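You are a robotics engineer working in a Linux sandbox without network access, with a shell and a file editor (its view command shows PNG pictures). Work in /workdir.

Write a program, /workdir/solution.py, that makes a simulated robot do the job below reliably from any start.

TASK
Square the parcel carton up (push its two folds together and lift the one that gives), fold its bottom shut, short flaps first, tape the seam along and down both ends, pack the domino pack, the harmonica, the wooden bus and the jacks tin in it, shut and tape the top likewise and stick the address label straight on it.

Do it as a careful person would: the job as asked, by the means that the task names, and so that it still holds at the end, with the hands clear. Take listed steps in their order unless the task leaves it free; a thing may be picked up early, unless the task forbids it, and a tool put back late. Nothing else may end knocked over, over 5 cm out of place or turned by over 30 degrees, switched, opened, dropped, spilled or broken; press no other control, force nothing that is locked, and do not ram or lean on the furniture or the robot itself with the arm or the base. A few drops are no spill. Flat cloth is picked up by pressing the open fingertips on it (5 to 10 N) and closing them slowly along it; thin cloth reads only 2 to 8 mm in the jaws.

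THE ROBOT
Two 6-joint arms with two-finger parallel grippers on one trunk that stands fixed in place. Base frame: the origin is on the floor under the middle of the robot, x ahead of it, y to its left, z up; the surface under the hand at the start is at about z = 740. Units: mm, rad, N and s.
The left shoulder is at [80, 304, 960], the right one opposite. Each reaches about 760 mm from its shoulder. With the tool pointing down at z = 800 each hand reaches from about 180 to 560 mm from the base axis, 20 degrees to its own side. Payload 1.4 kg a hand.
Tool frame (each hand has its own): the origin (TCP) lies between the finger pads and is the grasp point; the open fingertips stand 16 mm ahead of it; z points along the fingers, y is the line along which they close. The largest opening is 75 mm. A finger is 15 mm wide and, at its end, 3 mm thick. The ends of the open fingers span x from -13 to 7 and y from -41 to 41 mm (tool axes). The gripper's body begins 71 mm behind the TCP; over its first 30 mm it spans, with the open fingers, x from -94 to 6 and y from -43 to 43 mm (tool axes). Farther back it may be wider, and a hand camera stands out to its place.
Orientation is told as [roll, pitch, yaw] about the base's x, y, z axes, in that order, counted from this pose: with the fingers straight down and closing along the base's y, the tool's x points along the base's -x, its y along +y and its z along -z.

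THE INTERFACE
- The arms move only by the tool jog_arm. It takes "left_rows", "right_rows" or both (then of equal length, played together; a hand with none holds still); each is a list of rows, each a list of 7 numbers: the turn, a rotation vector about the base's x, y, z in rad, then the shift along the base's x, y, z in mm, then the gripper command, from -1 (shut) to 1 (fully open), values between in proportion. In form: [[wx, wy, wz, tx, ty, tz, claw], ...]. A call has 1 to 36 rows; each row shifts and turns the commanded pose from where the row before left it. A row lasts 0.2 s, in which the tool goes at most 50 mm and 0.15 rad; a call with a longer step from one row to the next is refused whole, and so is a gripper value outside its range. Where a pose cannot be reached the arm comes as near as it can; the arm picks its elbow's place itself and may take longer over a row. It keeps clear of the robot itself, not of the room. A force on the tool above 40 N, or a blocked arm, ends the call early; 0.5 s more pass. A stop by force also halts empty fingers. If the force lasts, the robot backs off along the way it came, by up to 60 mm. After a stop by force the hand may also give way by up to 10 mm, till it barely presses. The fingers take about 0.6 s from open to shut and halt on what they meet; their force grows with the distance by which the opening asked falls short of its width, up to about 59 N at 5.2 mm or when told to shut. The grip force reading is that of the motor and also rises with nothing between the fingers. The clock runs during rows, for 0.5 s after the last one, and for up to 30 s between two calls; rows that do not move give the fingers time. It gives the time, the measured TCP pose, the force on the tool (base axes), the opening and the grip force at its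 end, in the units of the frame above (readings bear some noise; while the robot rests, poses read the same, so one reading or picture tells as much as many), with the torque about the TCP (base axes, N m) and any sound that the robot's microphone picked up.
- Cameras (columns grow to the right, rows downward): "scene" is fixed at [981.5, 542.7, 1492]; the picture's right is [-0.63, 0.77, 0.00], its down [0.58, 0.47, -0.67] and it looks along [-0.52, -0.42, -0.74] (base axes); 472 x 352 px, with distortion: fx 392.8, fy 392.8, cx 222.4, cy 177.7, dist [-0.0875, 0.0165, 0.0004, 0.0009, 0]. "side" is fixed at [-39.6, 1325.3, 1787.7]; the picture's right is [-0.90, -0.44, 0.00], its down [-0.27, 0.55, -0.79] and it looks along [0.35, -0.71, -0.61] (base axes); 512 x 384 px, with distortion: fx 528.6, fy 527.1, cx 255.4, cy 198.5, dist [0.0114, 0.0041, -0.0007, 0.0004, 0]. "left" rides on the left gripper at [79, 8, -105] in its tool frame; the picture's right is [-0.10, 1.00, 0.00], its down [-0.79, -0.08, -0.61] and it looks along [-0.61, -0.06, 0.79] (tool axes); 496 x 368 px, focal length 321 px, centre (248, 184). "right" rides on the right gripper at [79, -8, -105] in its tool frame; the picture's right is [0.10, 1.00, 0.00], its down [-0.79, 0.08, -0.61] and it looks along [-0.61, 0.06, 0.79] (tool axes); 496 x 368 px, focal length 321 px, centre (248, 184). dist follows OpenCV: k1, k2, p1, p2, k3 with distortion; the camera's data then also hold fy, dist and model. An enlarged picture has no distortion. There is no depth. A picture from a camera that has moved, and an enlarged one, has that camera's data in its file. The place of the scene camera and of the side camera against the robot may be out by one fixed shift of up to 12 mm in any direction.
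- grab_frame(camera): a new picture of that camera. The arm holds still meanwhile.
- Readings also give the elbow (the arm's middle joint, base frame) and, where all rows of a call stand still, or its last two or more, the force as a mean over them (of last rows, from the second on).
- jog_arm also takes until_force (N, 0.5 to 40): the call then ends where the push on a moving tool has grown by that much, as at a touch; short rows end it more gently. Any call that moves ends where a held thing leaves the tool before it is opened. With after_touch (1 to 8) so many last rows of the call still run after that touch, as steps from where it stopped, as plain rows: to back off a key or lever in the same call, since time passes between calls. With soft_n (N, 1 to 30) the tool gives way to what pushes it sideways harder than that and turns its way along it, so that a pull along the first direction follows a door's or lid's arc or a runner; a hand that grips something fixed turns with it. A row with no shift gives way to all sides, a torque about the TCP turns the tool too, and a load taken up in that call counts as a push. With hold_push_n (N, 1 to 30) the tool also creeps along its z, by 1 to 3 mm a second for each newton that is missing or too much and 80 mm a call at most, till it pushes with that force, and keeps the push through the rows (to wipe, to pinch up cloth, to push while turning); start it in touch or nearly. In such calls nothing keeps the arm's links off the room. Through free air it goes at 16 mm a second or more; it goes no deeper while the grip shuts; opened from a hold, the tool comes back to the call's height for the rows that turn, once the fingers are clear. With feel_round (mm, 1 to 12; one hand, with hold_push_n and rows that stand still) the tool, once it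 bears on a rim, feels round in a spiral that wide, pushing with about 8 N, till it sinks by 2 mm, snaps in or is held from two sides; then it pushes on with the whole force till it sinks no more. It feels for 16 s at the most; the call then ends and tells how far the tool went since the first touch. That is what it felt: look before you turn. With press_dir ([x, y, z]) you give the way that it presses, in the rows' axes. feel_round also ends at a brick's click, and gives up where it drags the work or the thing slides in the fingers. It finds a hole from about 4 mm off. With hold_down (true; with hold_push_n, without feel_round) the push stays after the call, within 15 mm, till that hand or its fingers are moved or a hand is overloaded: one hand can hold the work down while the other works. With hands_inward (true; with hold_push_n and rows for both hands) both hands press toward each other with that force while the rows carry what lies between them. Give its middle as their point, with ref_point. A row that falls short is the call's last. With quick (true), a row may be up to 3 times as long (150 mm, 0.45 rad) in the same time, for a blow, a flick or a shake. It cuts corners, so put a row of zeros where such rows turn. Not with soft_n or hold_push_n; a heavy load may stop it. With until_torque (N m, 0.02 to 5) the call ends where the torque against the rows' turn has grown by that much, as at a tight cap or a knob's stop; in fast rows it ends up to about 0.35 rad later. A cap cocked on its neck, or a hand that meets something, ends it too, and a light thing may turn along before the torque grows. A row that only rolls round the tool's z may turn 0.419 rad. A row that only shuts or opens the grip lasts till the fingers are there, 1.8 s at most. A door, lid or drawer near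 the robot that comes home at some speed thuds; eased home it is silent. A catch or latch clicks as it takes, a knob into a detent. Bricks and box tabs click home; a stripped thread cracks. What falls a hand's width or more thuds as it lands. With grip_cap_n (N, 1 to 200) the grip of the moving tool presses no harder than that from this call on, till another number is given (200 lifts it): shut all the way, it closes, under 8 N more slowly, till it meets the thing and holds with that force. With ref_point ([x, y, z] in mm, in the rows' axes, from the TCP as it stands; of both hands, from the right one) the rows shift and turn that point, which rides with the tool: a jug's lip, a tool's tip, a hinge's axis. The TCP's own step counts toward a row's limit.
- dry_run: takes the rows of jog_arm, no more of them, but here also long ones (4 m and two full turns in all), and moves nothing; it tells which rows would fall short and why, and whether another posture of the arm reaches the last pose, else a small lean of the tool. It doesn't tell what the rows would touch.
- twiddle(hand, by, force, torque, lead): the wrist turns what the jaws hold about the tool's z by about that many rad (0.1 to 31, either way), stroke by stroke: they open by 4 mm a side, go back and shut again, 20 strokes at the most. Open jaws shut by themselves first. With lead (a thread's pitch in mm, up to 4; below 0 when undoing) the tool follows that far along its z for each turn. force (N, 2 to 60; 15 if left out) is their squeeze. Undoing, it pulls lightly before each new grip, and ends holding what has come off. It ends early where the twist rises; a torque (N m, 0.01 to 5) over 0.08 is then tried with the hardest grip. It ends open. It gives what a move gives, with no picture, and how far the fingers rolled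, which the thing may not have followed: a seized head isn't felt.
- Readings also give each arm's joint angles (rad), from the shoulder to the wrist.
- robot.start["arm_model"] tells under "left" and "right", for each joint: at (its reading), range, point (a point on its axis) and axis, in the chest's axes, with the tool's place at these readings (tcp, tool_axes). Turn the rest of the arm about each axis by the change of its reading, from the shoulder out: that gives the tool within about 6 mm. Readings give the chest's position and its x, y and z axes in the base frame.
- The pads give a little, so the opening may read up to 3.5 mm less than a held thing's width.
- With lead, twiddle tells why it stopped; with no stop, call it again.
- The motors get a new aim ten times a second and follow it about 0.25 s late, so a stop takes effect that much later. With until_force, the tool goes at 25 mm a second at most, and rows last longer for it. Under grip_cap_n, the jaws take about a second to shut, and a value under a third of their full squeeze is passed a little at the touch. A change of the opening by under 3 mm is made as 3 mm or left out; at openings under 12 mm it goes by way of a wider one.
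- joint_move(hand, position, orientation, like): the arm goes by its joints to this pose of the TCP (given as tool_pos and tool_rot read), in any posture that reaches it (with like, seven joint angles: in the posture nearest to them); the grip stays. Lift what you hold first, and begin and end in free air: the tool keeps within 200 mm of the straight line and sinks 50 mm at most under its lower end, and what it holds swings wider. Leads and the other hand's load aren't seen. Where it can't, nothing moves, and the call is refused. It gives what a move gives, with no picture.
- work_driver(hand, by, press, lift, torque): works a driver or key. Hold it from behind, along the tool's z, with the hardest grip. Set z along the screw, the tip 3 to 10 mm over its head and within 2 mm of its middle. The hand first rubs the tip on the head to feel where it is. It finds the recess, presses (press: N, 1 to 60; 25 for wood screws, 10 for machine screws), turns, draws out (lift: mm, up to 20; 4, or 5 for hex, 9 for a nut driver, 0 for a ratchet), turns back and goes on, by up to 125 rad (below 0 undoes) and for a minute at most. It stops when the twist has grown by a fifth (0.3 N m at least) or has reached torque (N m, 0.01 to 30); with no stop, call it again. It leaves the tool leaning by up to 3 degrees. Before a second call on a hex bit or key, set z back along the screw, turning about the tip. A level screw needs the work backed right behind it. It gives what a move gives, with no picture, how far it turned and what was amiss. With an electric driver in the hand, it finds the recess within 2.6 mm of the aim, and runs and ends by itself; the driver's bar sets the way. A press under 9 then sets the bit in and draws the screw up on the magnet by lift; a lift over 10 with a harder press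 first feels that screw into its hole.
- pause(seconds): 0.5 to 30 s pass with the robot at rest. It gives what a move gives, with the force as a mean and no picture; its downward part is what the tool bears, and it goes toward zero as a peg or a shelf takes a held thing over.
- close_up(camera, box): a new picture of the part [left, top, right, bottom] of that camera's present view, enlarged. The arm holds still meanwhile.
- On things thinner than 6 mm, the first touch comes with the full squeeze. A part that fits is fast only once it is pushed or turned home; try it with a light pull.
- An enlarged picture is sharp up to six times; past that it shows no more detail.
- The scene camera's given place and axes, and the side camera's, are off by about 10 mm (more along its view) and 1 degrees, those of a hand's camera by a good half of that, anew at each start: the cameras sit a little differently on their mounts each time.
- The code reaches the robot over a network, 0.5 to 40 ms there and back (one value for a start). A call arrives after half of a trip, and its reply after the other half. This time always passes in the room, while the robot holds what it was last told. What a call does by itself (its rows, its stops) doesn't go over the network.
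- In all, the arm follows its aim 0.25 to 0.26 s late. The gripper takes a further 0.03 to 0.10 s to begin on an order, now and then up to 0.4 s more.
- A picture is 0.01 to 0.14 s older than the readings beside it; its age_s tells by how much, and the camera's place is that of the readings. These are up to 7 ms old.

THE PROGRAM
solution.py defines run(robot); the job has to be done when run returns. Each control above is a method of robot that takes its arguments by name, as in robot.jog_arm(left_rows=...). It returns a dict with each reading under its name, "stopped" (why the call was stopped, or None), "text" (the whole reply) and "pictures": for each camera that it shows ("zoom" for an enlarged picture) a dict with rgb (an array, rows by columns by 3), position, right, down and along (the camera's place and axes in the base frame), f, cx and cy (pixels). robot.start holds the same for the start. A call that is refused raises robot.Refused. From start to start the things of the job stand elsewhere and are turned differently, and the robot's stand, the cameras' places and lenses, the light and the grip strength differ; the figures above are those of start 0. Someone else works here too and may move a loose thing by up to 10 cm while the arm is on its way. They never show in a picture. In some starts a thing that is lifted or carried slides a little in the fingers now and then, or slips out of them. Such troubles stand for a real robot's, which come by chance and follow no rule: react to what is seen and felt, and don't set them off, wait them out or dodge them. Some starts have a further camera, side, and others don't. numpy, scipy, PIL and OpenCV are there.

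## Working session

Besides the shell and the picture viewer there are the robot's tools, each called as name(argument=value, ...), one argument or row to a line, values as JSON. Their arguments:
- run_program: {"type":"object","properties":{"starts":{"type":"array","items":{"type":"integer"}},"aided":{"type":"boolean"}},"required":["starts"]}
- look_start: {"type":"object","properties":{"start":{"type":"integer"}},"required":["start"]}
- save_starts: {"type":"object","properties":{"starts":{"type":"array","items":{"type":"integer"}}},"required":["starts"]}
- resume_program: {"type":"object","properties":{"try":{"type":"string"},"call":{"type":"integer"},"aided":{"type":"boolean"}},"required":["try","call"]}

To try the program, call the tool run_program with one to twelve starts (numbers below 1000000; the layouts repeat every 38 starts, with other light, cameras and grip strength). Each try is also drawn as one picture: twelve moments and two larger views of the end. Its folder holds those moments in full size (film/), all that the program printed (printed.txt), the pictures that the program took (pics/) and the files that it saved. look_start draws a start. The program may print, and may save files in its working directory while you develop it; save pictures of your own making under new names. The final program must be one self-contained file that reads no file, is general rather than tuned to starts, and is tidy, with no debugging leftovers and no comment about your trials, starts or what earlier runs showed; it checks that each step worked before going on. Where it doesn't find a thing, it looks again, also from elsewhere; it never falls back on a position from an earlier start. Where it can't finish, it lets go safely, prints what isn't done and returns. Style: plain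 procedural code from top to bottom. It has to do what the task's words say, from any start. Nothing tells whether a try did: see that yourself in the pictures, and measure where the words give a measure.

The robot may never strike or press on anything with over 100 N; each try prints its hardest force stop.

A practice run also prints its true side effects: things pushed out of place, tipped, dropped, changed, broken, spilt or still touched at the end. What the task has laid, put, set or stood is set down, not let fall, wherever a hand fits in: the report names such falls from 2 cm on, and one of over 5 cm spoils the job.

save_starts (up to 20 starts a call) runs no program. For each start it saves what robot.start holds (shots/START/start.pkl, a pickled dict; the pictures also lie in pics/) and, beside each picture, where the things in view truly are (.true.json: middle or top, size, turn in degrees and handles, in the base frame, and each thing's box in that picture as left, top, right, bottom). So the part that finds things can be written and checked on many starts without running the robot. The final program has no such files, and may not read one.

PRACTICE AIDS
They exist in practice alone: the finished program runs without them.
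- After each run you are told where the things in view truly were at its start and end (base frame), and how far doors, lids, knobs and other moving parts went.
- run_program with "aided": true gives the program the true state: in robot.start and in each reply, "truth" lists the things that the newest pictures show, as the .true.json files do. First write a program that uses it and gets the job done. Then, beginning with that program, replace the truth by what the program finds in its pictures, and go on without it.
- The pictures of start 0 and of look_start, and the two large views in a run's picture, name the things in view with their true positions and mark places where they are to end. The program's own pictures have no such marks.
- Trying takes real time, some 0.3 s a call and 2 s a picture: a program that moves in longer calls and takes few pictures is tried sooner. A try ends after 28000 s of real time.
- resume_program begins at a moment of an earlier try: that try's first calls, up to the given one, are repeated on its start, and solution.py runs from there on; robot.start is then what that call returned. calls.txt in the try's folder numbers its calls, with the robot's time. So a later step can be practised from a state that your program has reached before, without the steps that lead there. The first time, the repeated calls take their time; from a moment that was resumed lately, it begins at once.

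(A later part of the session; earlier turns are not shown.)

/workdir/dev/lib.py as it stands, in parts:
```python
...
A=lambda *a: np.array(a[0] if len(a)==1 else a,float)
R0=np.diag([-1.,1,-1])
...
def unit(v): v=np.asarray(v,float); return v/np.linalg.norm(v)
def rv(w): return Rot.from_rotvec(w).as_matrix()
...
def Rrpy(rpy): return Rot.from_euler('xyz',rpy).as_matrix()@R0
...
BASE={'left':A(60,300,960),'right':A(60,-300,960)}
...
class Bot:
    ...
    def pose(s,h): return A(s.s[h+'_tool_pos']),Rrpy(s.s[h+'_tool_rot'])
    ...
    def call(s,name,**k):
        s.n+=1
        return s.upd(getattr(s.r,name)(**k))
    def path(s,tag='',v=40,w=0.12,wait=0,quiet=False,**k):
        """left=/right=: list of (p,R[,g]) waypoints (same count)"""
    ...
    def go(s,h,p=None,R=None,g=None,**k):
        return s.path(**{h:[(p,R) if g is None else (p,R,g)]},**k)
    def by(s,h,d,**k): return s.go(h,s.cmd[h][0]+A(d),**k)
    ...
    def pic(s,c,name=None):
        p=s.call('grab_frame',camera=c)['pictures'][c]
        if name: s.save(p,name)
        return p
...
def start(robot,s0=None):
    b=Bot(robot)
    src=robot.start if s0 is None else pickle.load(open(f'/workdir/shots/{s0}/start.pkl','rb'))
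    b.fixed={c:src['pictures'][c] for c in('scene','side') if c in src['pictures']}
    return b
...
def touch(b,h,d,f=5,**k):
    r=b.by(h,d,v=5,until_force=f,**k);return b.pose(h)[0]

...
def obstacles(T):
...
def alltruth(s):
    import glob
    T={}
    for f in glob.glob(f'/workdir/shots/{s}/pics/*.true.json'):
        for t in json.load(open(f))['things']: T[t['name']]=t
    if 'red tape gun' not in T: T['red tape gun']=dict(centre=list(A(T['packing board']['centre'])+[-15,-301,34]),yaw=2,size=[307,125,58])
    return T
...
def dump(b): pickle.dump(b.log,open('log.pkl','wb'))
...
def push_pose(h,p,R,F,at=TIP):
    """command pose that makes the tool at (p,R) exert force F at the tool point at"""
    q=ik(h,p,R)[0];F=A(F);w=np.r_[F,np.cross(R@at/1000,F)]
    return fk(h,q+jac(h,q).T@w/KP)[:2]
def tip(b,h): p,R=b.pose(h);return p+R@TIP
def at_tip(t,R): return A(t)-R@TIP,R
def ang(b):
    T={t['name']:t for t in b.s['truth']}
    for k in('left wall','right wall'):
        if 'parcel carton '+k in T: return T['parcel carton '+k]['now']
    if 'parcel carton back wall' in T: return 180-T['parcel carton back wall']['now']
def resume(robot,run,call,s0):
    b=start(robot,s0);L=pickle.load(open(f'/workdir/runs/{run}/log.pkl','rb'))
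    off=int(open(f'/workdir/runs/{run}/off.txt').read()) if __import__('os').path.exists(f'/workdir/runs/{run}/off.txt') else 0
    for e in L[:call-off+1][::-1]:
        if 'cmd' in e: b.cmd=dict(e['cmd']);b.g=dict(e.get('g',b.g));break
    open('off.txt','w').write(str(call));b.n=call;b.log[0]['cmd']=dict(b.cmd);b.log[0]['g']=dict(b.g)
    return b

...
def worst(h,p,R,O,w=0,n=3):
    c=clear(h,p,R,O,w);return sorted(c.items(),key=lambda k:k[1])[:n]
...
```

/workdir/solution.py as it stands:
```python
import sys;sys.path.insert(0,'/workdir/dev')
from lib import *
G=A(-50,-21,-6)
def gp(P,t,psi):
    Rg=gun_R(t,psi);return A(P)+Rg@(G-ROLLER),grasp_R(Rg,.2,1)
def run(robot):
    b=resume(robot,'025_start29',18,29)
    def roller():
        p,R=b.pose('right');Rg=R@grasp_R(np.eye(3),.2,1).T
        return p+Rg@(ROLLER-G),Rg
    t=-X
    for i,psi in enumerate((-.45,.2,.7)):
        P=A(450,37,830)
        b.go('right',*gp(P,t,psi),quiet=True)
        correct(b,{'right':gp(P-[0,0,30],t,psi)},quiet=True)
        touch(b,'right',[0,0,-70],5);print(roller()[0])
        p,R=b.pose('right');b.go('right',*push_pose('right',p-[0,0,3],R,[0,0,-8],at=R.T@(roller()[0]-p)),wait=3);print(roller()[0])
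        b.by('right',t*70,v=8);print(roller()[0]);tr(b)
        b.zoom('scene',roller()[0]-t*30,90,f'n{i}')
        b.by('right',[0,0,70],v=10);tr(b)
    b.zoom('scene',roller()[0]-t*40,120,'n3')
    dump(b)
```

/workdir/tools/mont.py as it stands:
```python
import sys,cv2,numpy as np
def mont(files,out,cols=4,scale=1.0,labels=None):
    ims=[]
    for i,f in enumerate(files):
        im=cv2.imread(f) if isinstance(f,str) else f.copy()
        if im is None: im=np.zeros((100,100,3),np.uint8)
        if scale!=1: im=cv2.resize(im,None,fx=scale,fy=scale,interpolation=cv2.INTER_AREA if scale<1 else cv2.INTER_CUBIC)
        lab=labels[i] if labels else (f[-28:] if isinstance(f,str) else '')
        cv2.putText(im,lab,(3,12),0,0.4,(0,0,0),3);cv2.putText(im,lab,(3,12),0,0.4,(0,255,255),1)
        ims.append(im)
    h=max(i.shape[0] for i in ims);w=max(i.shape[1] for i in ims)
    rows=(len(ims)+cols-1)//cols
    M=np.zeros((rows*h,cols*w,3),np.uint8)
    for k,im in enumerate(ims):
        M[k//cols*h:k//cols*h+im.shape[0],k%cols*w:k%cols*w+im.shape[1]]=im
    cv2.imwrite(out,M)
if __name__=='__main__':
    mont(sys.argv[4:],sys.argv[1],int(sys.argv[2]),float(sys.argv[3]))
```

```bash
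cd /workdir; cat runs/021_start30/solution.py; cat runs/021_start30/printed.txt | cut -c1-170 | tail -30; cat runs/023_start30/solution.py; cat runs/023_start30/printed.txt | cut -c1-170 | tail -30
```

```text
import sys;sys.path.insert(0,'/workdir/dev')
from lib import *
def run(robot):
    b=start(robot)
    c=A(b.truth['parcel carton']['centre']);x=c[0];yA=c[1]+110;yB=c[1]-110;yC=yB-150;xe=x-45.5-76
    RL=rv(Y*-0.65)@rv(Z*-np.pi/2)@R0
    RR=rv(X*0.7)@Rrpy([0,-0.45,0]);FT=A(0,-37.5,16)
    af=lambda t,R:(A(t)-R@FT,R)
    ft=lambda:b.pose('right')[0]+b.pose('right')[1]@FT
    tl=A(xe-12,yA-120,749);t2=A(xe+35,yC-8,749)
    b.path(left=[at_tip(tl+130*Z,RL)+(-1,),at_tip(tl+20*Z,RL)],right=[af(t2+150*Z,RR)+(1,),af(t2+20*Z,RR)],quiet=True)
    pl=touch(b,'left',[0,0,-40],quiet=True);pr=touch(b,'right',[0,0,-40],quiet=True)
    print('tips',tip(b,'left'),ft())
    b.path(left=[(pl+[0,0,6],RL),(pl+[20,0,6],RL)],v=8,quiet=True)
    b.by('left',[0,0,-5],v=3,quiet=True);pl=b.pose('left')[0]
    b.go('left',*push_pose('left',pl,RL,[3,0,-15]),quiet=True)
    b.go('right',pr+[0,22,1.5],RR,v=5)
    t0=ft();r0=147
    for th in(10,20,30,40,50,60,70,80):
        a=np.radians(th);r=r0-min(th,40)*.3
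        F=A(0,np.cos(a),-np.sin(a))*1.5+A(0,np.sin(a),np.cos(a))*1
        R=rv(X*0.3*min(1,th/20))@RR
        b.go('right',*push_pose('right',*af(t0+[0,r0-r*np.cos(a),r*np.sin(a)],R),F,FT),v=10,quiet=True)
        print(th,'ang',ang(b),'F',A(b.s['right_force']),ft(),b.s['stopped'])
        if th in(30,60): b.zoom('right',ft(),30,f'z{th}')
    tr(b)
    b.pic('scene','s1')
    b.by('right',[0,-90,-30],v=10,wait=2,quiet=True);print(ang(b))
    b.call('pause',seconds=5);tr(b,())
    b.pic('scene','s2')
    dump(b)
tips [322.6  96.5 747.8] [ 368.1 -162.6  746.3]
[7] t=12.3      r [ 360.8 -126.   780.5] err [-0.5 -4.8 -2.5] [-1.2  0.8 -0.3] F [-2.2 -3.7  2.8] w 75.1 0.1
10 ang 11.3 F [-0.9 -0.5  0. ] [ 366.9 -143.2  769.8] None
20 ang 19.9 F [ 1.7 -1.2 -3.2] [ 365.9 -134.3  790.9] None
30 ang 29.9 F [ 0.9 -2.5 -2.8] [ 366.7 -121.3  811.8] None
40 ang 39.7 F [ 1.5 -1.1 -3.6] [ 366.5 -104.8  830.3] None
50 ang 48.3 F [ 1.7 -1.6 -3.8] [366.2 -89.7 844.8] None
60 ang 58.4 F [ 0.  -1.6 -2. ] [367.4 -70.6 858.1] None
70 ang 68.0 F [ 1.  -2.2 -2. ] [366.5 -50.4 867.5] None
80 ang 78.3 F [-1.5 -2.7  0.3] [366.1 -27.8 873.4] None
  TRUTH  C[465.0, 105.0, 751.0] yaw-93.0 tilt1; Kbf=-0; Kw=102; fbf=1; lbf=0; lw=78; rbf=5; rtf=-0; rw=78
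40.0
  TRUTH  C[466.0, 106.0, 751.0] yaw-93.0 tilt0; Kbf=-0; Kw=140; fbf=-0; lbf=0; lw=40; rbf=1; rtf=-0; rw=40
import sys;sys.path.insert(0,'/workdir/dev')
from lib import *
def fl(b,*n):
    T={t['name']:t for t in b.s['truth']}
    return [T.get('parcel carton '+k,{}).get('now') for k in n]
def run(robot):
    b=resume(robot,'022_start30',28,30)
    b.pic('side')
    b.by('right',[0,-60,30],v=5,quiet=True);b.by('right',[0,-80,10],v=5,quiet=True);print(ang(b))
    RL=b.pose('left')[1];t=tip(b,'left')
    b.path(left=[at_tip(t+[-10,0,15],RL),at_tip(t+[-40,60,200],RL),([440,160,960],Rrpy([0,-.3,0]),1),([465,160,935],Rrpy([0,-.3,0]))],right=[(None,None),([300,-120,900],Rrpy([0,-.5,0]),-1),(None,None),(None,None)],quiet=True)
    p=touch(b,'left',[0,0,-30],4,quiet=True);print(tip(b,'left'),ang(b))
    b.go('left',*push_pose('left',p-[0,0,2],Rrpy([0,-.3,0]),[0,0,-8]),quiet=True)
    b.by('left',[0,15,0],v=5,quiet=True);tr(b)
    T=b.truth['parcel carton right bottom flap'];print(T)
    H=A(T['pivot']);H[2]=825
    R=Rrpy([0,-.9,0.5])
    P=lambda a,r=55:H+rv(Z*np.radians(-3-a))@A(-r,-7,0)
    b.path(right=[at_tip(P(-25)+[-30,0,30],R),at_tip(P(-20),R)],quiet=True)
    for a in(0,20,40,60,80,90,-1,100,120,140,-1):
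        if a<0:
            c=b.cmd['right'];b.by('right',[-70,0,0],v=8,quiet=True);print('rest',fl(b,'right bottom flap','right wall'));b.go('right',*c,v=10,quiet=True);continue
        R=Rrpy([0,-.9-.3*min(1,a/90),0.5-0.7*min(1,a/90)])
        b.go('right',*at_tip(P(a),R),v=10,quiet=True)
        print(a,fl(b,'right bottom flap','right wall','front bottom flap','back bottom flap'),'F',A(b.s['right_force']),'e',tip(b,'right')-P(a))
    b.pic('side','s1');b.pic('right','s2')
    dump(b)
75.2
[468.9 157.9 903.1] 72.5
  TRUTH  C[464.0, 106.0, 751.0] yaw-93.0 tilt0; Kbf=-0; Ktf=0; Kw=108; fbf=0; ftf=0; lbf=0; ltf=0; lw=72; rbf=1
{'name': 'parcel carton right bottom flap', 'centre': [377.0, -23.0, 824.0], 'handles': [[348.0, -13.0, 801.0]], 'moves': 'turns', 'axis': [0.02, 0.3, -0.95], 'pivot': [4
0 [1.2, 73.6, None, 4.5] F [-4.9 -9.3  3.1] e [  2.6 -13.6  -5.6]
20 [1.2, 78.7, None, 6.8] F [ -5.8 -12.6   4.8] e [  4.5 -21.4  -4.1]
40 [2.1, 86.0, None, 7.1] F [-14.1 -13.    9.6] e [  2.9 -25.   -0.8]
60 [2.7, 92.3, None, 7.2] F [-13.6 -15.2   8.5] e [  2.  -29.8   2.2]
80 [3.2, 98.3, None, 7.5] F [-12.5 -15.1   5.9] e [ -1.2 -33.9   4. ]
90 [3.4, 103.4, 0.0, 7.3] F [ -9.1 -14.1   3.7] e [ -3.5 -30.6   3. ]
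rest [2.8, 95.1]
100 [3.1, 101.5, 0.1, 3.9] F [-12.  -10.7   4.5] e [ -7.7 -33.4   0.3]
120 [3.1, 101.4, 0.1, 3.8] F [-8.3 -8.7  4.4] e [ -6.7 -31.7  -0.3]
140 [3.0, 99.9, 0.5, 3.7] F [-6.  -3.7  3.2] e [ -5.4 -25.2  -1.1]
rest [7.4, 96.9]
```

View /workdir/runs/022_start30/film.png

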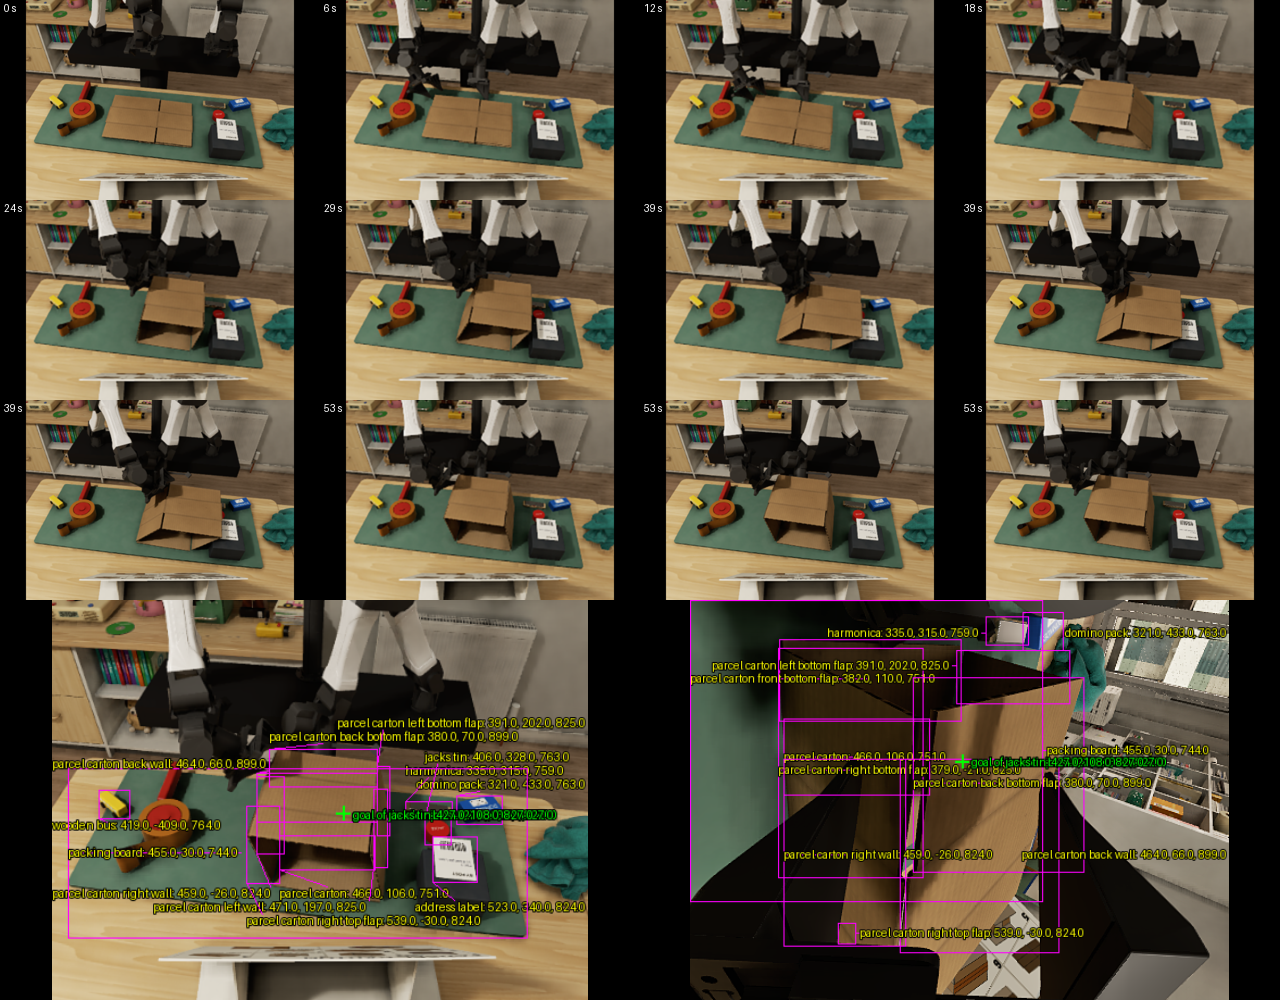

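```bash
cd /workdir; cat >> dev/lib.py <<'E'
# ---- carton model: c centre, R columns u (to left wall), v (front->back), w=u x v (points to the TOP end), th shear
def cpoints(c,R,th):
    u,v,w=R.T;e=-u*np.cos(th)+v*np.sin(th)
    W={'front':(c-76.75*e,45.5),'back':(c+76.75*e,45.5),'left':(c+111.75*u,41),'right':(c-111.75*u,41)}
    P={}
    for n,(p,d) in W.items():
        P[n+' wall']=p;P[n+' top flap']=p+d*w;P[n+' bottom flap']=p-d*w
    return P
def cfit(b,cams=('scene','side'),guess=None,quiet=False):
    from scipy.optimize import least_squares
    T={}
    for cam in cams:
        if cam in b.fixed or cam in BASE:
            b.pic(cam);T.update({t['name']:t for t in b.last['truth']})
    if not cams: T={t['name']:t for t in b.s['truth']}
    obs={};now={}
    for n,t in T.items():
        if n=='parcel carton': obs['front wall']=A(t['centre'])
        elif n.startswith('parcel carton ') and 'now' in t:
            n=n[14:];obs[n]=A(t['pivot'] if 'flap' in n else t['centre']);now[n]=t['now']
    th=None
    for k in('left wall','right wall','back wall'):
        if k in now: th=np.radians(now[k] if k!='back wall' else 180-now[k])
    M=cpoints(np.zeros(3),np.eye(3),th if th else np.pi/2);ks=list(obs)
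    a=A([M[k] for k in ks]);o=A([obs[k] for k in ks])
    R=Rot.align_vectors(o-o.mean(0),a-a.mean(0))[0].as_matrix();c=o.mean(0)-R@a.mean(0)
    err=np.abs(a@R.T+c-o).max()
    if not quiet: print('  CARTON',c,'u',(R[:,0]*100).round(),'w',(R[:,2]*100).round(),'th',None if th is None else round(np.degrees(th),1),'e%.0f'%err,' '.join(''.join(w[0] for w in k.replace('back','K').split())[:2]+'=%.0f'%v for k,v in sorted(now.items()) if 'flap' in k))
    b.now=now
    return c,R,th
E
cat > dev/st1.py <<'E'
from lib import *
FT=A(0,-37.5,16)
def square(b,top=115):
    c=A(b.truth['parcel carton']['centre']);x=c[0];yA=c[1]+110;yB=c[1]-110;yC=yB-150;xe=x-45.5-76
    RL=rv(Y*-0.65)@rv(Z*-np.pi/2)@R0
    RR=rv(X*0.7)@Rrpy([0,-0.45,0])
    af=lambda t,R:(A(t)-R@FT,R)
    ft=lambda:b.pose('right')[0]+b.pose('right')[1]@FT
    tl=A(xe-12,yA-120,749);t2=A(xe+35,yC-8,749)
    b.path(left=[at_tip(tl+130*Z,RL)+(-1,),at_tip(tl+20*Z,RL)],right=[af(t2+150*Z,RR)+(1,),af(t2+20*Z,RR)],quiet=True)
    pl=touch(b,'left',[0,0,-40],quiet=True);pr=touch(b,'right',[0,0,-40],quiet=True)
    b.path(left=[(pl+[0,0,6],RL),(pl+[20,0,6],RL)],v=8,quiet=True)
    b.by('left',[0,0,-5],v=3,quiet=True);pl=b.pose('left')[0]
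    b.go('left',*push_pose('left',pl,RL,[3,0,-15]),quiet=True)
    b.go('right',pr+[0,22,1.5],RR,v=5,quiet=True)
    t0=ft();r0=147;W=[]
    for th in list(range(10,top,10))+[top]:
        a=np.radians(th);r=r0-min(th,40)*.3-5*np.clip((th-70)/20,0,1)
        F=A(0,np.cos(a),-np.sin(a))*1.5*(th<85)+A(0,np.sin(a),np.cos(a))*1
        R=rv(X*(.7+0.3*min(1,th/20)))@Rrpy([0,-0.45+0.6*np.clip((th-80)/20,0,1),0])
        W.append(push_pose('right',*af(t0+[0,r0-r*np.cos(a),r*np.sin(a)],R),F,FT))
    b.path(right=W,v=12,quiet=True);print('max',ang(b))
    b.path(right=W[-2:5:-1],v=12,quiet=True)
    b.by('right',[0,-50,10],v=15,quiet=True)
    t=tip(b,'left')
    b.path(left=[at_tip(t+[-5,0,15],RL),at_tip(t+[-45,0,50],RL),at_tip(t+[-45,0,220],RL)],quiet=True)
def flipR(h,p,lean=.8,roll=.8):
    s=1 if h=='left' else -1
    return rv(Y*p)@rv(X*-s*lean)@rv(Z*s*roll)@R0
E
cat > solution.py <<'E'
import sys;sys.path.insert(0,'/workdir/dev')
from st1 import *
S={'left':1,'right':-1}
def run(robot):
    b=start(robot)
    square(b)
    c,R,th=cfit(b);u=R[:,0];dump(b)
    p0=-1.25
    def both(c,u,p,d,F=0):
        W={}
        for h,s in S.items():
            Rh=flipR(h,p);W[h]=push_pose(h,*at_tip(c+s*u*d,Rh),-s*u*F)
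        return W
    def seq(L,**k): return b.path(**{h:[w[h]+(-1,) for w in L] for h in S},**k)
    seq([both(c+[0,0,130],u,p0,160),both(c,u,p0,150),both(c,u,p0,122)],quiet=True)
    seq([both(c,u,p0,117,6)],v=4,wait=2);print(tip(b,'left'),tip(b,'right'));cfit(b)
    c2=A(455,30,930)
    seq([both(c+[0,0,60],u,p0,117,6)],v=15);cfit(b)
    for f in(.33,.67,1):
        seq([both(c2,Y,p0+f*np.pi/2,117,6)],v=15,w=.06,quiet=True);cfit(b)
    seq([both(c2-[0,0,60],Y,p0+np.pi/2,117,6)],v=8);cfit(b)
    seq([both(c2-[0,0,60],Y,p0+np.pi/2,150)],v=8);cfit(b)
    dump(b)
E
```

```text
(no output)
```

run_program(
  starts=[30],
  aided=true,
)

```text
start 30: the program ran to its end; ended at 45 s after 35 calls; force stops 0; side effects: none; picture: runs/029_start30/film.png
truly, at the start (base frame, mm): parcel carton middle [455.0, 105.0, 751.0], turned -90.0 degrees; domino pack middle [321.0, 433.0, 763.0], turned -67.0 degrees; parcel carton inside top [415.0, 105.0, 827.0], turned -90.0 degrees; harmonica middle [335.0, 315.0, 759.0], turned -93.0 degrees; wooden bus middle [419.0, -409.0, 764.0], turned 57.0 degrees; jacks tin middle [406.0, 328.0, 763.0], turned -79.0 degrees; address label middle [523.0, 340.0, 824.0], turned -90.0 degrees; parcel carton back bottom flap middle [371.0, -45.0, 760.0], turned to 0.0 degrees (shut 90.0, open 0.0); parcel carton right bottom flap middle [375.0, -80.0, 753.0], turned to -0.0 degrees (shut 90.0, open 0.0); parcel carton front bottom flap middle [371.0, 105.0, 751.0], turned to 0.0 degrees (shut 90.0, open 0.0); parcel carton back wall middle [455.0, -45.0, 760.0], turned to 178.0 degrees (shut 90.0, open 0.0); parcel carton left bottom flap middle [375.0, 140.0, 757.0], turned to 0.0 degrees (shut 90.0, open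 0.0); parcel carton right wall middle [455.0, -80.0, 753.0], turned to 2.0 degrees (shut 90.0, open 0.0); packing board middle [455.0, 30.0, 744.0], turned -90.0 degrees; parcel carton left wall middle [455.0, 140.0, 757.0], turned to 2.0 degrees (shut 90.0, open 0.0); parcel carton back top flap middle [539.0, -45.0, 760.0], turned to 0.0 degrees (shut 90.0, open 0.0)
truly, at the end (base frame, mm): parcel carton middle [474.0, 146.0, 751.0], turned -95.0 degrees; domino pack middle [321.0, 433.0, 763.0], turned -68.0 degrees; parcel carton inside top [434.0, 150.0, 827.0], turned -95.0 degrees; harmonica middle [335.0, 315.0, 759.0], turned -93.0 degrees; wooden bus middle [419.0, -409.0, 764.0], turned 57.0 degrees; jacks tin middle [406.0, 328.0, 763.0], turned -79.0 degrees; address label middle [523.0, 340.0, 824.0], turned -90.0 degrees; parcel carton left wall middle [478.0, 189.0, 788.0], turned to 26.6 degrees (shut 90.0, open 0.0); parcel carton left bottom flap middle [398.0, 197.0, 788.0], turned to 0.0 degrees (shut 90.0, open 0.0); parcel carton left top flap middle [557.0, 182.0, 788.0], turned to 0.0 degrees (shut 90.0, open 0.0); parcel carton right wall middle [457.0, -31.0, 785.0], turned to 26.6 degrees (shut 90.0, open 0.0); parcel carton front bottom flap middle [390.0, 154.0, 751.0], turned to 0.1 degrees (shut 90.0, open 0.0); parcel carton back wall middle [461.0, 12.0, 822.0], turned to 153.4 degrees (shut 90.0, open 0.0); parcel carton right top flap middle [537.0, -39.0, 785.0], turned to -0.0 degrees (shut 90.0, open 0.0); parcel carton right bottom flap middle [377.0, -23.0, 785.0], turned to 1.3 degrees (shut 90.0, open 0.0); parcel carton front top flap middle [557.0, 138.0, 751.0], turned to 0.1 degrees (shut 90.0, open 0.0)
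truly, parts that move: parcel carton back bottom flap turns from 90 (shut) to 0 (open) degrees: 0 at the start, 0 to 0 on the way, -0 at the end; parcel carton right bottom flap turns from 90 (shut) to 0 (open) degrees: -0 at the start, -0 to 5.3 on the way, 1.3 at the end; parcel carton front bottom flap turns from 90 (shut) to 0 (open) degrees: 0 at the start, -0.1 to 0.1 on the way, 0.1 at the end; parcel carton back wall turns from 90 (shut) to 0 (open) degrees: 178 at the start, 64.6 to 178 on the way, 153.4 at the end; parcel carton left bottom flap turns from 90 (shut) to 0 (open) degrees: 0 at the start, 0 to 0 on the way, 0 at the end; parcel carton right wall turns from 90 (shut) to 0 (open) degrees: 2 at the start, 2 to 115.4 on the way, 26.6 at the end; parcel carton left wall turns from 90 (shut) to 0 (open) degrees: 2 at the start, 2 to 115.4 on the way, 26.6 at the end; parcel carton back top flap turns from 90 (shut) to 0 (open) degrees: 0 at the start, 0 to 0 on the way, 0 at the end
max 115.4
  CARTON [461.5  57.5 809.8] u [  5. 100.   0.] w [100.  -5.  -0.] th 49.5 e2 Kb=-0 Kt=0 fb=-0 lb=0 rb=1 rt=-0
[15] t=31.9      l [448.5 178.2 815.9] err [1.5 1.6 0.1] [ 0.2 -0.5  0.2] F [-0.8  0.1  1.2] w 0.0 40.8
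    r [438.8 -63.2 818.4] err [ 0.8 -0.8 -0.3] [-0.4  0.2 -0.4] F [ 0.1 -0.2 -0.9] w 0.0 36.2
[458.4 166.1 812.6] [448.8 -51.2 815.1]
  CARTON [467.2  77.5 783.5] u [  9. 100.   0.] w [100.  -9.  -1.] th 24.3 e2 Kb=-0 fb=0 ft=0 lb=0 lt=0 rt=-0
[18] t=33.5      l [448.3 178.3 874.9] err [ 1.2  1.7 -0.9] [ 0.2 -0.7  0.1] F [ 0.2  0.4 -0.7] w 0.0 40.5
    r [438.7 -63.3 880.3] err [ 0.9 -0.9  1.6] [-0.3 -0.  -0.2] F [ 2.   0.1 -2.4] w 0.0 36.1
  CARTON [467.6  78.7 786.9] u [  9. 100.  -0.] w [100.  -9.  -0.] th 26.6 e2 Kb=-0 Kt=0 fb=0 ft=0 lb=0 lt=0 rt=-0
  CARTON [467.4  78.9 786.6] u [  9. 100.   0.] w [100.  -9.  -0.] th 26.6 e2 Kb=-0 Kt=0 fb=0 ft=0 lb=0 lt=0 rb=1 rt=-0
  CARTON [467.4  79.2 786.6] u [  9. 100.   0.] w [100.  -9.   0.] th 26.6 e2 Kb=-0 Kt=0 fb=0 lb=0 lt=0 rb=1 rt=-0
  CARTON [467.5  79.4 786.8] u [  9. 100.   1.] w [100.  -9.  -0.] th 26.6 e2 Kb=-0 Kt=0 lb=0 lt=0 rb=1 rt=-0
[30] t=42.9      l [459.8 151.7 889.3] err [-0.2  2.   1.5] [ 0.1  0.2 -0.1] F [-0.9 -0.3  1.4] w 0.0 40.6
    r [460.1 -90.4 889.6] err [ 0.4 -0.4  1.9] [-0.6  0.3  0.1] F [-2.3  1.   1.2] w 0.0 35.9
  CARTON [467.4  79.  786.5] u [  9. 100.   1.] w [100.  -9.   1.] th 26.6 e2 Kt=0 fb=0 lb=0 lt=0 rb=1 rt=-0
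[33] t=44.6      l [458.9 191.4 881.5] err [ 0.4 -0.1  0.9] [-0.6 -0.   0.3] F [-3.2 -1.1 -0.3] w 0.0 40.7
    r [ 460.3 -130.7  883.5] err [1.8 0.8 2.9] [0.5 0.1 0.1] F [-4.1 -0.7 -0.4] w 0.0 36.1
  CARTON [467.3  78.6 786.2] u [  9. 100.   1.] w [100.  -9.   0.] th 26.6 e2 fb=0 ft=0 lb=0 lt=0 rb=1 rt=-0
```

```bash
cd /workdir; cat > tools/film.py <<'E'
import sys,glob,cv2;sys.path.insert(0,'/workdir/tools')
from mont import mont
R=sorted(glob.glob('/workdir/runs/*'),key=lambda s:int(s.split('/')[-1].split('_')[0]))[-1]
if len(sys.argv)>4: R=glob.glob('/workdir/runs/'+sys.argv[4]+'_*')[0]
fs=sorted(glob.glob(R+'/film/*.png'))
if len(sys.argv)>1 and sys.argv[1]!='all': fs=[fs[int(i)] for i in sys.argv[1].split(',')]
cols=int(sys.argv[2]) if len(sys.argv)>2 else 3
ims=[cv2.imread(f) for f in fs];sc=float(sys.argv[3]) if len(sys.argv)>3 else 1000/cols/ims[0].shape[1]
mont(ims,'/workdir/v/a.png',cols,sc,[f.split('/')[-1] for f in fs])
E
ls runs/029_start30/film; cat runs/029_start30/calls.txt | head -16; python3 tools/film.py 3,4,5,6,7,8 3
```

```text
00_0s.png
01_6s.png
02_18s.png
03_25s.png
04_25s.png
05_30s.png
06_33s.png
07_36s.png
08_38s.png
09_41s.png
10_45s.png
11_45s.png
1 4.1 s jog_arm
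2 5.9 s jog_arm
3 7.7 s jog_arm
4 9.0 s jog_arm
5 9.9 s jog_arm
6 10.8 s jog_arm
7 12.3 s jog_arm
8 18.3 s jog_arm
9 21.0 s jog_arm
10 22.3 s jog_arm
11 24.6 s jog_arm
12 24.7 s grab_frame
13 24.7 s grab_frame
14 30.0 s jog_arm
15 31.9 s jog_arm
16 31.9 s grab_frame
```

View /workdir/v/a.png

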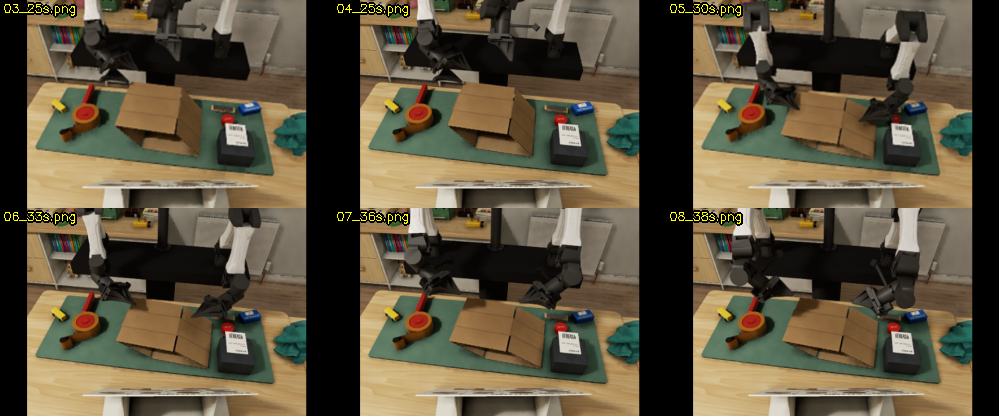

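```bash
cd /workdir; cat > solution.py <<'E'
import sys;sys.path.insert(0,'/workdir/dev')
from st1 import *
def run(robot):
    b=resume(robot,'029_start30',8,30);b.pic('scene');print(ang(b))
    c=b.cmd['right']
    for dw in(0,2,8,20):
        if dw: b.go('right',*c,v=15,quiet=True);b.call('pause',seconds=dw);print('max',ang(b))
        o=[]
        for i in range(5):
            b.by('right',[0,-25,4],v=12,quiet=True);o.append(ang(b))
        b.call('pause',seconds=3)
        print(dw,o,ang(b))
E
```

```text
(no output)
```

resume_program(
  try="029_start30",
  call=8,
  aided=true,
)

```text
start 30: the program ran to its end; ended at 93 s after 31 calls; force stops 0; side effects: parcel front bottom is still touched; picture: runs/030_start30/film.png
truly, at the start (base frame, mm): parcel carton middle [455.0, 105.0, 751.0], turned -90.0 degrees; domino pack middle [321.0, 433.0, 763.0], turned -67.0 degrees; parcel carton inside top [415.0, 105.0, 827.0], turned -90.0 degrees; harmonica middle [335.0, 315.0, 759.0], turned -93.0 degrees; wooden bus middle [419.0, -409.0, 764.0], turned 57.0 degrees; jacks tin middle [406.0, 328.0, 763.0], turned -79.0 degrees; address label middle [523.0, 340.0, 824.0], turned -90.0 degrees; parcel carton back bottom flap middle [371.0, -45.0, 760.0], turned to 0.0 degrees (shut 90.0, open 0.0); parcel carton right bottom flap middle [375.0, -80.0, 753.0], turned to -0.0 degrees (shut 90.0, open 0.0); parcel carton front bottom flap middle [371.0, 105.0, 751.0], turned to 0.0 degrees (shut 90.0, open 0.0); parcel carton back wall middle [455.0, -45.0, 760.0], turned to 178.0 degrees (shut 90.0, open 0.0); parcel carton left bottom flap middle [375.0, 140.0, 757.0], turned to 0.0 degrees (shut 90.0, open 0.0); parcel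 carton right wall middle [455.0, -80.0, 753.0], turned to 2.0 degrees (shut 90.0, open 0.0); packing board middle [455.0, 30.0, 744.0], turned -90.0 degrees; parcel carton left wall middle [455.0, 140.0, 757.0], turned to 2.0 degrees (shut 90.0, open 0.0); parcel carton back top flap middle [539.0, -45.0, 760.0], turned to 0.0 degrees (shut 90.0, open 0.0)
truly, at the end (base frame, mm): parcel carton middle [467.0, 106.0, 751.0], turned -93.0 degrees; domino pack middle [321.0, 433.0, 763.0], turned -68.0 degrees; parcel carton inside top [427.0, 108.0, 827.0], turned -93.0 degrees; harmonica middle [335.0, 315.0, 759.0], turned -93.0 degrees; wooden bus middle [419.0, -409.0, 764.0], turned 57.0 degrees; jacks tin middle [406.0, 328.0, 763.0], turned -79.0 degrees; address label middle [523.0, 340.0, 824.0], turned -90.0 degrees; parcel carton front bottom flap middle [383.0, 111.0, 751.0], turned to -0.0 degrees (shut 90.0, open 0.0); parcel carton right bottom flap middle [379.0, -28.0, 822.0], turned to 1.4 degrees (shut 90.0, open 0.0); parcel carton back bottom flap middle [380.0, 54.0, 893.0], turned to 0.0 degrees (shut 90.0, open 0.0); parcel carton left bottom flap middle [391.0, 194.0, 823.0], turned to 0.0 degrees (shut 90.0, open 0.0); packing board middle [455.0, 30.0, 744.0], turned -90.0 degrees; parcel carton right wall middle [459.0, -34.0, 821.0], turned to 67.7 degrees (shut 90.0, open 0.0); parcel carton back wall middle [463.0, 49.0, 893.0], turned to 112.3 degrees (shut 90.0, open 0.0); parcel carton left wall middle [471.0, 189.0, 823.0], turned to 67.7 degrees (shut 90.0, open 0.0); parcel carton right top flap middle [539.0, -38.0, 821.0], turned to -0.0 degrees (shut 90.0, open 0.0)
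truly, parts that move: parcel carton back bottom flap turns from 90 (shut) to 0 (open) degrees: 0 at the start, 0 to 0 on the way, 0 at the end; parcel carton right bottom flap turns from 90 (shut) to 0 (open) degrees: -0 at the start, -0 to 5.3 on the way, 1.4 at the end; parcel carton front bottom flap turns from 90 (shut) to 0 (open) degrees: 0 at the start, -0.1 to 0 on the way, -0 at the end; parcel carton back wall turns from 90 (shut) to 0 (open) degrees: 178 at the start, 62.3 to 178 on the way, 112.3 at the end; parcel carton left bottom flap turns from 90 (shut) to 0 (open) degrees: 0 at the start, 0 to 0 on the way, 0 at the end; parcel carton right wall turns from 90 (shut) to 0 (open) degrees: 2 at the start, 2 to 117.7 on the way, 67.7 at the end; parcel carton left wall turns from 90 (shut) to 0 (open) degrees: 2 at the start, 2 to 116.9 on the way, 67.7 at the end; parcel carton back top flap turns from 90 (shut) to 0 (open) degrees: 0 at the start, 0 to 0 on the way, 0 at the end
115.4
0 [106.6, 94.6, 82.8, 72.3, 63.0] 63.0
max 116.0
2 [107.3, 95.1, 82.9, 72.6, 63.7] 63.7
max 116.9
8 [107.7, 95.7, 83.8, 73.5, 66.4] 66.4
max 117.7
20 [107.8, 95.3, 83.4, 72.7, 67.7] 67.7
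```

```bash
cd /workdir; cat > solution.py <<'E'
import sys;sys.path.insert(0,'/workdir/dev')
from st1 import *
def run(robot):
    b=resume(robot,'029_start30',8,30);b.pic('scene');print(ang(b))
    c=b.cmd['right']
    for dw in(0,0.5,0.5,4,10,30):
        if dw: b.by('right',[0,100,0],v=15,quiet=True);b.go('right',*c,v=15,quiet=True);b.call('pause',seconds=dw);print('max',ang(b),b.s['right_force'])
        o=[]
        for d in([0,-100,15],[0,-25,-5],[0,-25,-15],[0,-25,-15]):
            b.by('right',d,v=12,quiet=True);o.append(ang(b))
        b.call('pause',seconds=3)
        print(dw,o,ang(b))
E
```

```text
(no output)
```

resume_program(
  try="029_start30",
  call=8,
  aided=true,
)

```text
start 30: the program ran to its end; ended at 139 s after 46 calls; force stops 0; side effects: parcel front bottom is still touched; picture: runs/031_start30/film.png
truly, at the start (base frame, mm): parcel carton middle [455.0, 105.0, 751.0], turned -90.0 degrees; domino pack middle [321.0, 433.0, 763.0], turned -67.0 degrees; parcel carton inside top [415.0, 105.0, 827.0], turned -90.0 degrees; harmonica middle [335.0, 315.0, 759.0], turned -93.0 degrees; wooden bus middle [419.0, -409.0, 764.0], turned 57.0 degrees; jacks tin middle [406.0, 328.0, 763.0], turned -79.0 degrees; address label middle [523.0, 340.0, 824.0], turned -90.0 degrees; parcel carton back bottom flap middle [371.0, -45.0, 760.0], turned to 0.0 degrees (shut 90.0, open 0.0); parcel carton right bottom flap middle [375.0, -80.0, 753.0], turned to -0.0 degrees (shut 90.0, open 0.0); parcel carton front bottom flap middle [371.0, 105.0, 751.0], turned to 0.0 degrees (shut 90.0, open 0.0); parcel carton back wall middle [455.0, -45.0, 760.0], turned to 178.0 degrees (shut 90.0, open 0.0); parcel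 carton left bottom flap middle [375.0, 140.0, 757.0], turned to 0.0 degrees (shut 90.0, open 0.0); parcel carton right wall middle [455.0, -80.0, 753.0], turned to 2.0 degrees (shut 90.0, open 0.0); packing board middle [455.0, 30.0, 744.0], turned -90.0 degrees; parcel carton left wall middle [455.0, 140.0, 757.0], turned to 2.0 degrees (shut 90.0, open 0.0); parcel carton back top flap middle [539.0, -45.0, 760.0], turned to 0.0 degrees (shut 90.0, open 0.0)
truly, at the end (base frame, mm): parcel carton middle [467.0, 106.0, 751.0], turned -93.0 degrees; domino pack middle [321.0, 433.0, 763.0], turned -68.0 degrees; parcel carton inside top [427.0, 109.0, 827.0], turned -93.0 degrees; harmonica middle [335.0, 315.0, 759.0], turned -93.0 degrees; wooden bus middle [419.0, -409.0, 764.0], turned 57.0 degrees; jacks tin middle [406.0, 328.0, 763.0], turned -79.0 degrees; address label middle [523.0, 340.0, 824.0], turned -90.0 degrees; parcel carton front bottom flap middle [383.0, 111.0, 751.0], turned to -0.0 degrees (shut 90.0, open 0.0); parcel carton right bottom flap middle [379.0, -29.0, 821.0], turned to 1.4 degrees (shut 90.0, open 0.0); parcel carton left bottom flap middle [392.0, 194.0, 823.0], turned to 0.0 degrees (shut 90.0, open 0.0); parcel carton right wall middle [459.0, -34.0, 821.0], turned to 67.2 degrees (shut 90.0, open 0.0); packing board middle [455.0, 30.0, 744.0], turned -90.0 degrees; parcel carton back bottom flap middle [380.0, 53.0, 893.0], turned to 0.0 degrees (shut 90.0, open 0.0); parcel carton left wall middle [472.0, 189.0, 823.0], turned to 67.2 degrees (shut 90.0, open 0.0); parcel carton back wall middle [464.0, 49.0, 893.0], turned to 112.8 degrees (shut 90.0, open 0.0); parcel carton right top flap middle [539.0, -39.0, 821.0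], turned to -0.0 degrees (shut 90.0, open 0.0)
truly, parts that move: parcel carton back bottom flap turns from 90 (shut) to 0 (open) degrees: 0 at the start, 0 to 0 on the way, 0 at the end; parcel carton right bottom flap turns from 90 (shut) to 0 (open) degrees: -0 at the start, -0 to 5.3 on the way, 1.4 at the end; parcel carton front bottom flap turns from 90 (shut) to 0 (open) degrees: 0 at the start, -0.1 to 0 on the way, -0 at the end; parcel carton back wall turns from 90 (shut) to 0 (open) degrees: 178 at the start, 62.6 to 178 on the way, 112.8 at the end; parcel carton left bottom flap turns from 90 (shut) to 0 (open) degrees: 0 at the start, 0 to 0 on the way, 0 at the end; parcel carton right wall turns from 90 (shut) to 0 (open) degrees: 2 at the start, 2 to 117.4 on the way, 67.2 at the end; parcel carton left wall turns from 90 (shut) to 0 (open) degrees: 2 at the start, 2 to 117.2 on the way, 67.2 at the end; parcel carton back top flap turns from 90 (shut) to 0 (open) degrees: 0 at the start, 0 to 0 on the way, 0 at the end
115.4
0 [71.9, 61.9, 50.3, 49.9] 49.9
max 116.2 [-0.9, -1.5, 0.5]
0.5 [72.3, 62.2, 57.2, 57.2] 57.2
max 116.5 [-2.0, -2.6, -0.1]
0.5 [72.9, 62.8, 61.1, 61.1] 61.1
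max 117.1 [-2.4, -2.0, 0.9]
4 [73.1, 65.9, 65.8, 65.8] 65.8
max 117.3 [-1.5, -2.2, 0.0]
10 [73.1, 67.1, 67.1, 67.1] 67.1
max 117.4 [0.2, -0.5, 0.7]
30 [73.1, 67.3, 67.2, 67.2] 67.2
```

```bash
cd /workdir
python3 - <<'E'
s=open('/workdir/dev/st1.py').read()
s=s.replace("quiet=True);print('max',ang(b))","quiet=True);b.call('pause',seconds=8);print('max',ang(b))").replace("top=115","top=124")
open('/workdir/dev/st1.py','w').write(s)
E
cat > /tmp/f.py <<'E'
import sys;sys.path.insert(0,'/workdir/dev')
from st1 import *
def lying(c,R,th):
    u,v,w=R.T;e=-u*np.cos(th)+v*np.sin(th);n=np.cross(e,w)
    return {'f':(c-76.75*e,np.c_[u,v,w],A(110,1.75,121.5)),'k':(c+76.75*e,np.c_[u,v,w],A(110,1.75,121.5)),'l':(c+111.75*u,np.c_[e,n,w],A(75,1.75,117)),'r':(c-111.75*u,np.c_[e,n,w],A(75,1.75,117))}
if __name__=='__main__':
  th=np.radians(71);R=np.c_[Y,Z,X];c=A(465,81,823)
  O=lying(c,R,th);O.update(obstacles(alltruth(30)));O.update(BODY)
  for h,s in(('left',1),('right',-1)):
    for lean in(.7,.9,1.1):
      for roll in(0,.4,.8,1.2):
        Rh=flipR(h,-1.25,lean,roll);p,_=at_tip(c+s*Y*(114+14),Rh);R2=flipR(h,.32,lean,roll)
        print(h,lean,roll,round(ik(h,p,Rh)[1],2),round(ik(h,*at_tip(A(455,30+s*114,900),R2))[1],2),worst(h,p,Rh,O))
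E
python3 /tmp/f.py
```

```text
left 0.7 0 0.29 -0.04 [('harmonica', -10), ('packing board', -1), ('l', 10)]
left 0.7 0.4 0.31 0.01 [('harmonica', -8), ('packing board', 8), ('l', 9)]
left 0.7 0.8 0.3 0.07 [('l', 9), ('harmonica', 24), ('address label', 24)]
left 0.7 1.2 0.26 0.13 [('address label', 5), ('l', 9), ('jacks tin', 28)]
left 0.9 0 0.42 0.06 [('harmonica', -8), ('packing board', -5), ('jacks tin', -2)]
left 0.9 0.4 0.45 0.1 [('harmonica', -6), ('packing board', 3), ('l', 10)]
left 0.9 0.8 0.44 0.15 [('address label', 5), ('l', 10), ('harmonica', 11)]
left 0.9 1.2 0.42 0.2 [('address label', 0), ('l', 10), ('jacks tin', 22)]
left 1.1 0 0.25 0.12 [('jacks tin', -13), ('packing board', -5), ('address label', 6)]
left 1.1 0.4 0.24 0.15 [('harmonica', -7), ('packing board', -4), ('jacks tin', 1)]
left 1.1 0.8 0.23 0.2 [('address label', 0), ('harmonica', 4), ('l', 11)]
left 1.1 1.2 0.22 0.25 [('address label', 0), ('l', 11), ('jacks tin', 15)]
right 0.7 0 0.24 0.06 [('packing board', -1), ('r', 9), ('k', 12)]
right 0.7 0.4 0.23 0.12 [('packing board', 8), ('r', 11), ('k', 25)]
right 0.7 0.8 0.2 0.18 [('r', 9), ('k', 27), ('packing board', 33)]
right 0.7 1.2 0.14 0.24 [('r', 8), ('roll', 21), ('k', 33)]
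right 0.9 0 0.23 0.25 [('packing board', -5), ('r', 10), ('k', 22)]
right 0.9 0.4 0.24 0.29 [('packing board', 3), ('r', 11), ('k', 34)]
right 0.9 0.8 0.22 0.34 [('r', 10), ('packing board', 29), ('k', 42)]
right 0.9 1.2 0.17 0.39 [('r', 9), ('roll', 14), ('packing board', 46)]
right 1.1 0 0.24 0.41 [('packing board', -5), ('r', 11), ('k', 30)]
right 1.1 0.4 0.26 0.41 [('packing board', -4), ('r', 11), ('k', 39)]
right 1.1 0.8 0.26 0.42 [('r', 11), ('packing board', 24), ('roll', 33)]
right 1.1 1.2 0.23 0.42 [('r', 10), ('roll', 15), ('handle', 40)]
```

```bash
cd /workdir; cat > solution.py <<'E'
import sys;sys.path.insert(0,'/workdir/dev')
from st1 import *
S={'left':1,'right':-1}
def run(robot):
    b=start(robot)
    square(b)
    c,R,th=cfit(b);u=R[:,0];dump(b)
    p0=-1.25;e=-u*np.cos(th)+Z*np.sin(th)
    def both(c,u,p,d,F=0,dv=0*Z):
        W={}
        for h,s in S.items():
            Rh=flipR(h,p,.75,.85);W[h]=push_pose(h,*at_tip(c+s*(u*d-dv),Rh),-s*unit(u*d-dv)*F)
        return W
    def seq(L,**k): return b.path(**{h:[w[h]+(-1,) for w in L] for h in S},**k)
    dv=e*8
    seq([both(c+[0,0,130],u,p0,180),both(c,u,p0,150),both(c,u,p0,124,0,dv)],quiet=True)
    seq([both(c,u,p0,119,0,dv)],v=3,wait=1);cfit(b)
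    seq([both(c,u,p0,117,6,dv)],v=3,wait=2);print(tip(b,'left'),tip(b,'right'));cfit(b)
    c2=A(450,30,915)
    seq([both(c+[0,0,60],u,p0,117,6,dv)],v=15);cfit(b)
    for f in(.33,.67,1):
        seq([both(c2,Y,p0+f*np.pi/2,117,6,rv(Y*f*np.pi/2)@Z*8)],v=15,w=.06,quiet=True);cfit(b)
    seq([both(c2-[0,0,44],Y,p0+np.pi/2,117,6,X*8)],v=8);cfit(b)
    seq([both(c2-[0,0,44],Y,p0+np.pi/2,150)],v=8);cfit(b)
    dump(b)
E
```

```text
(no output)
```

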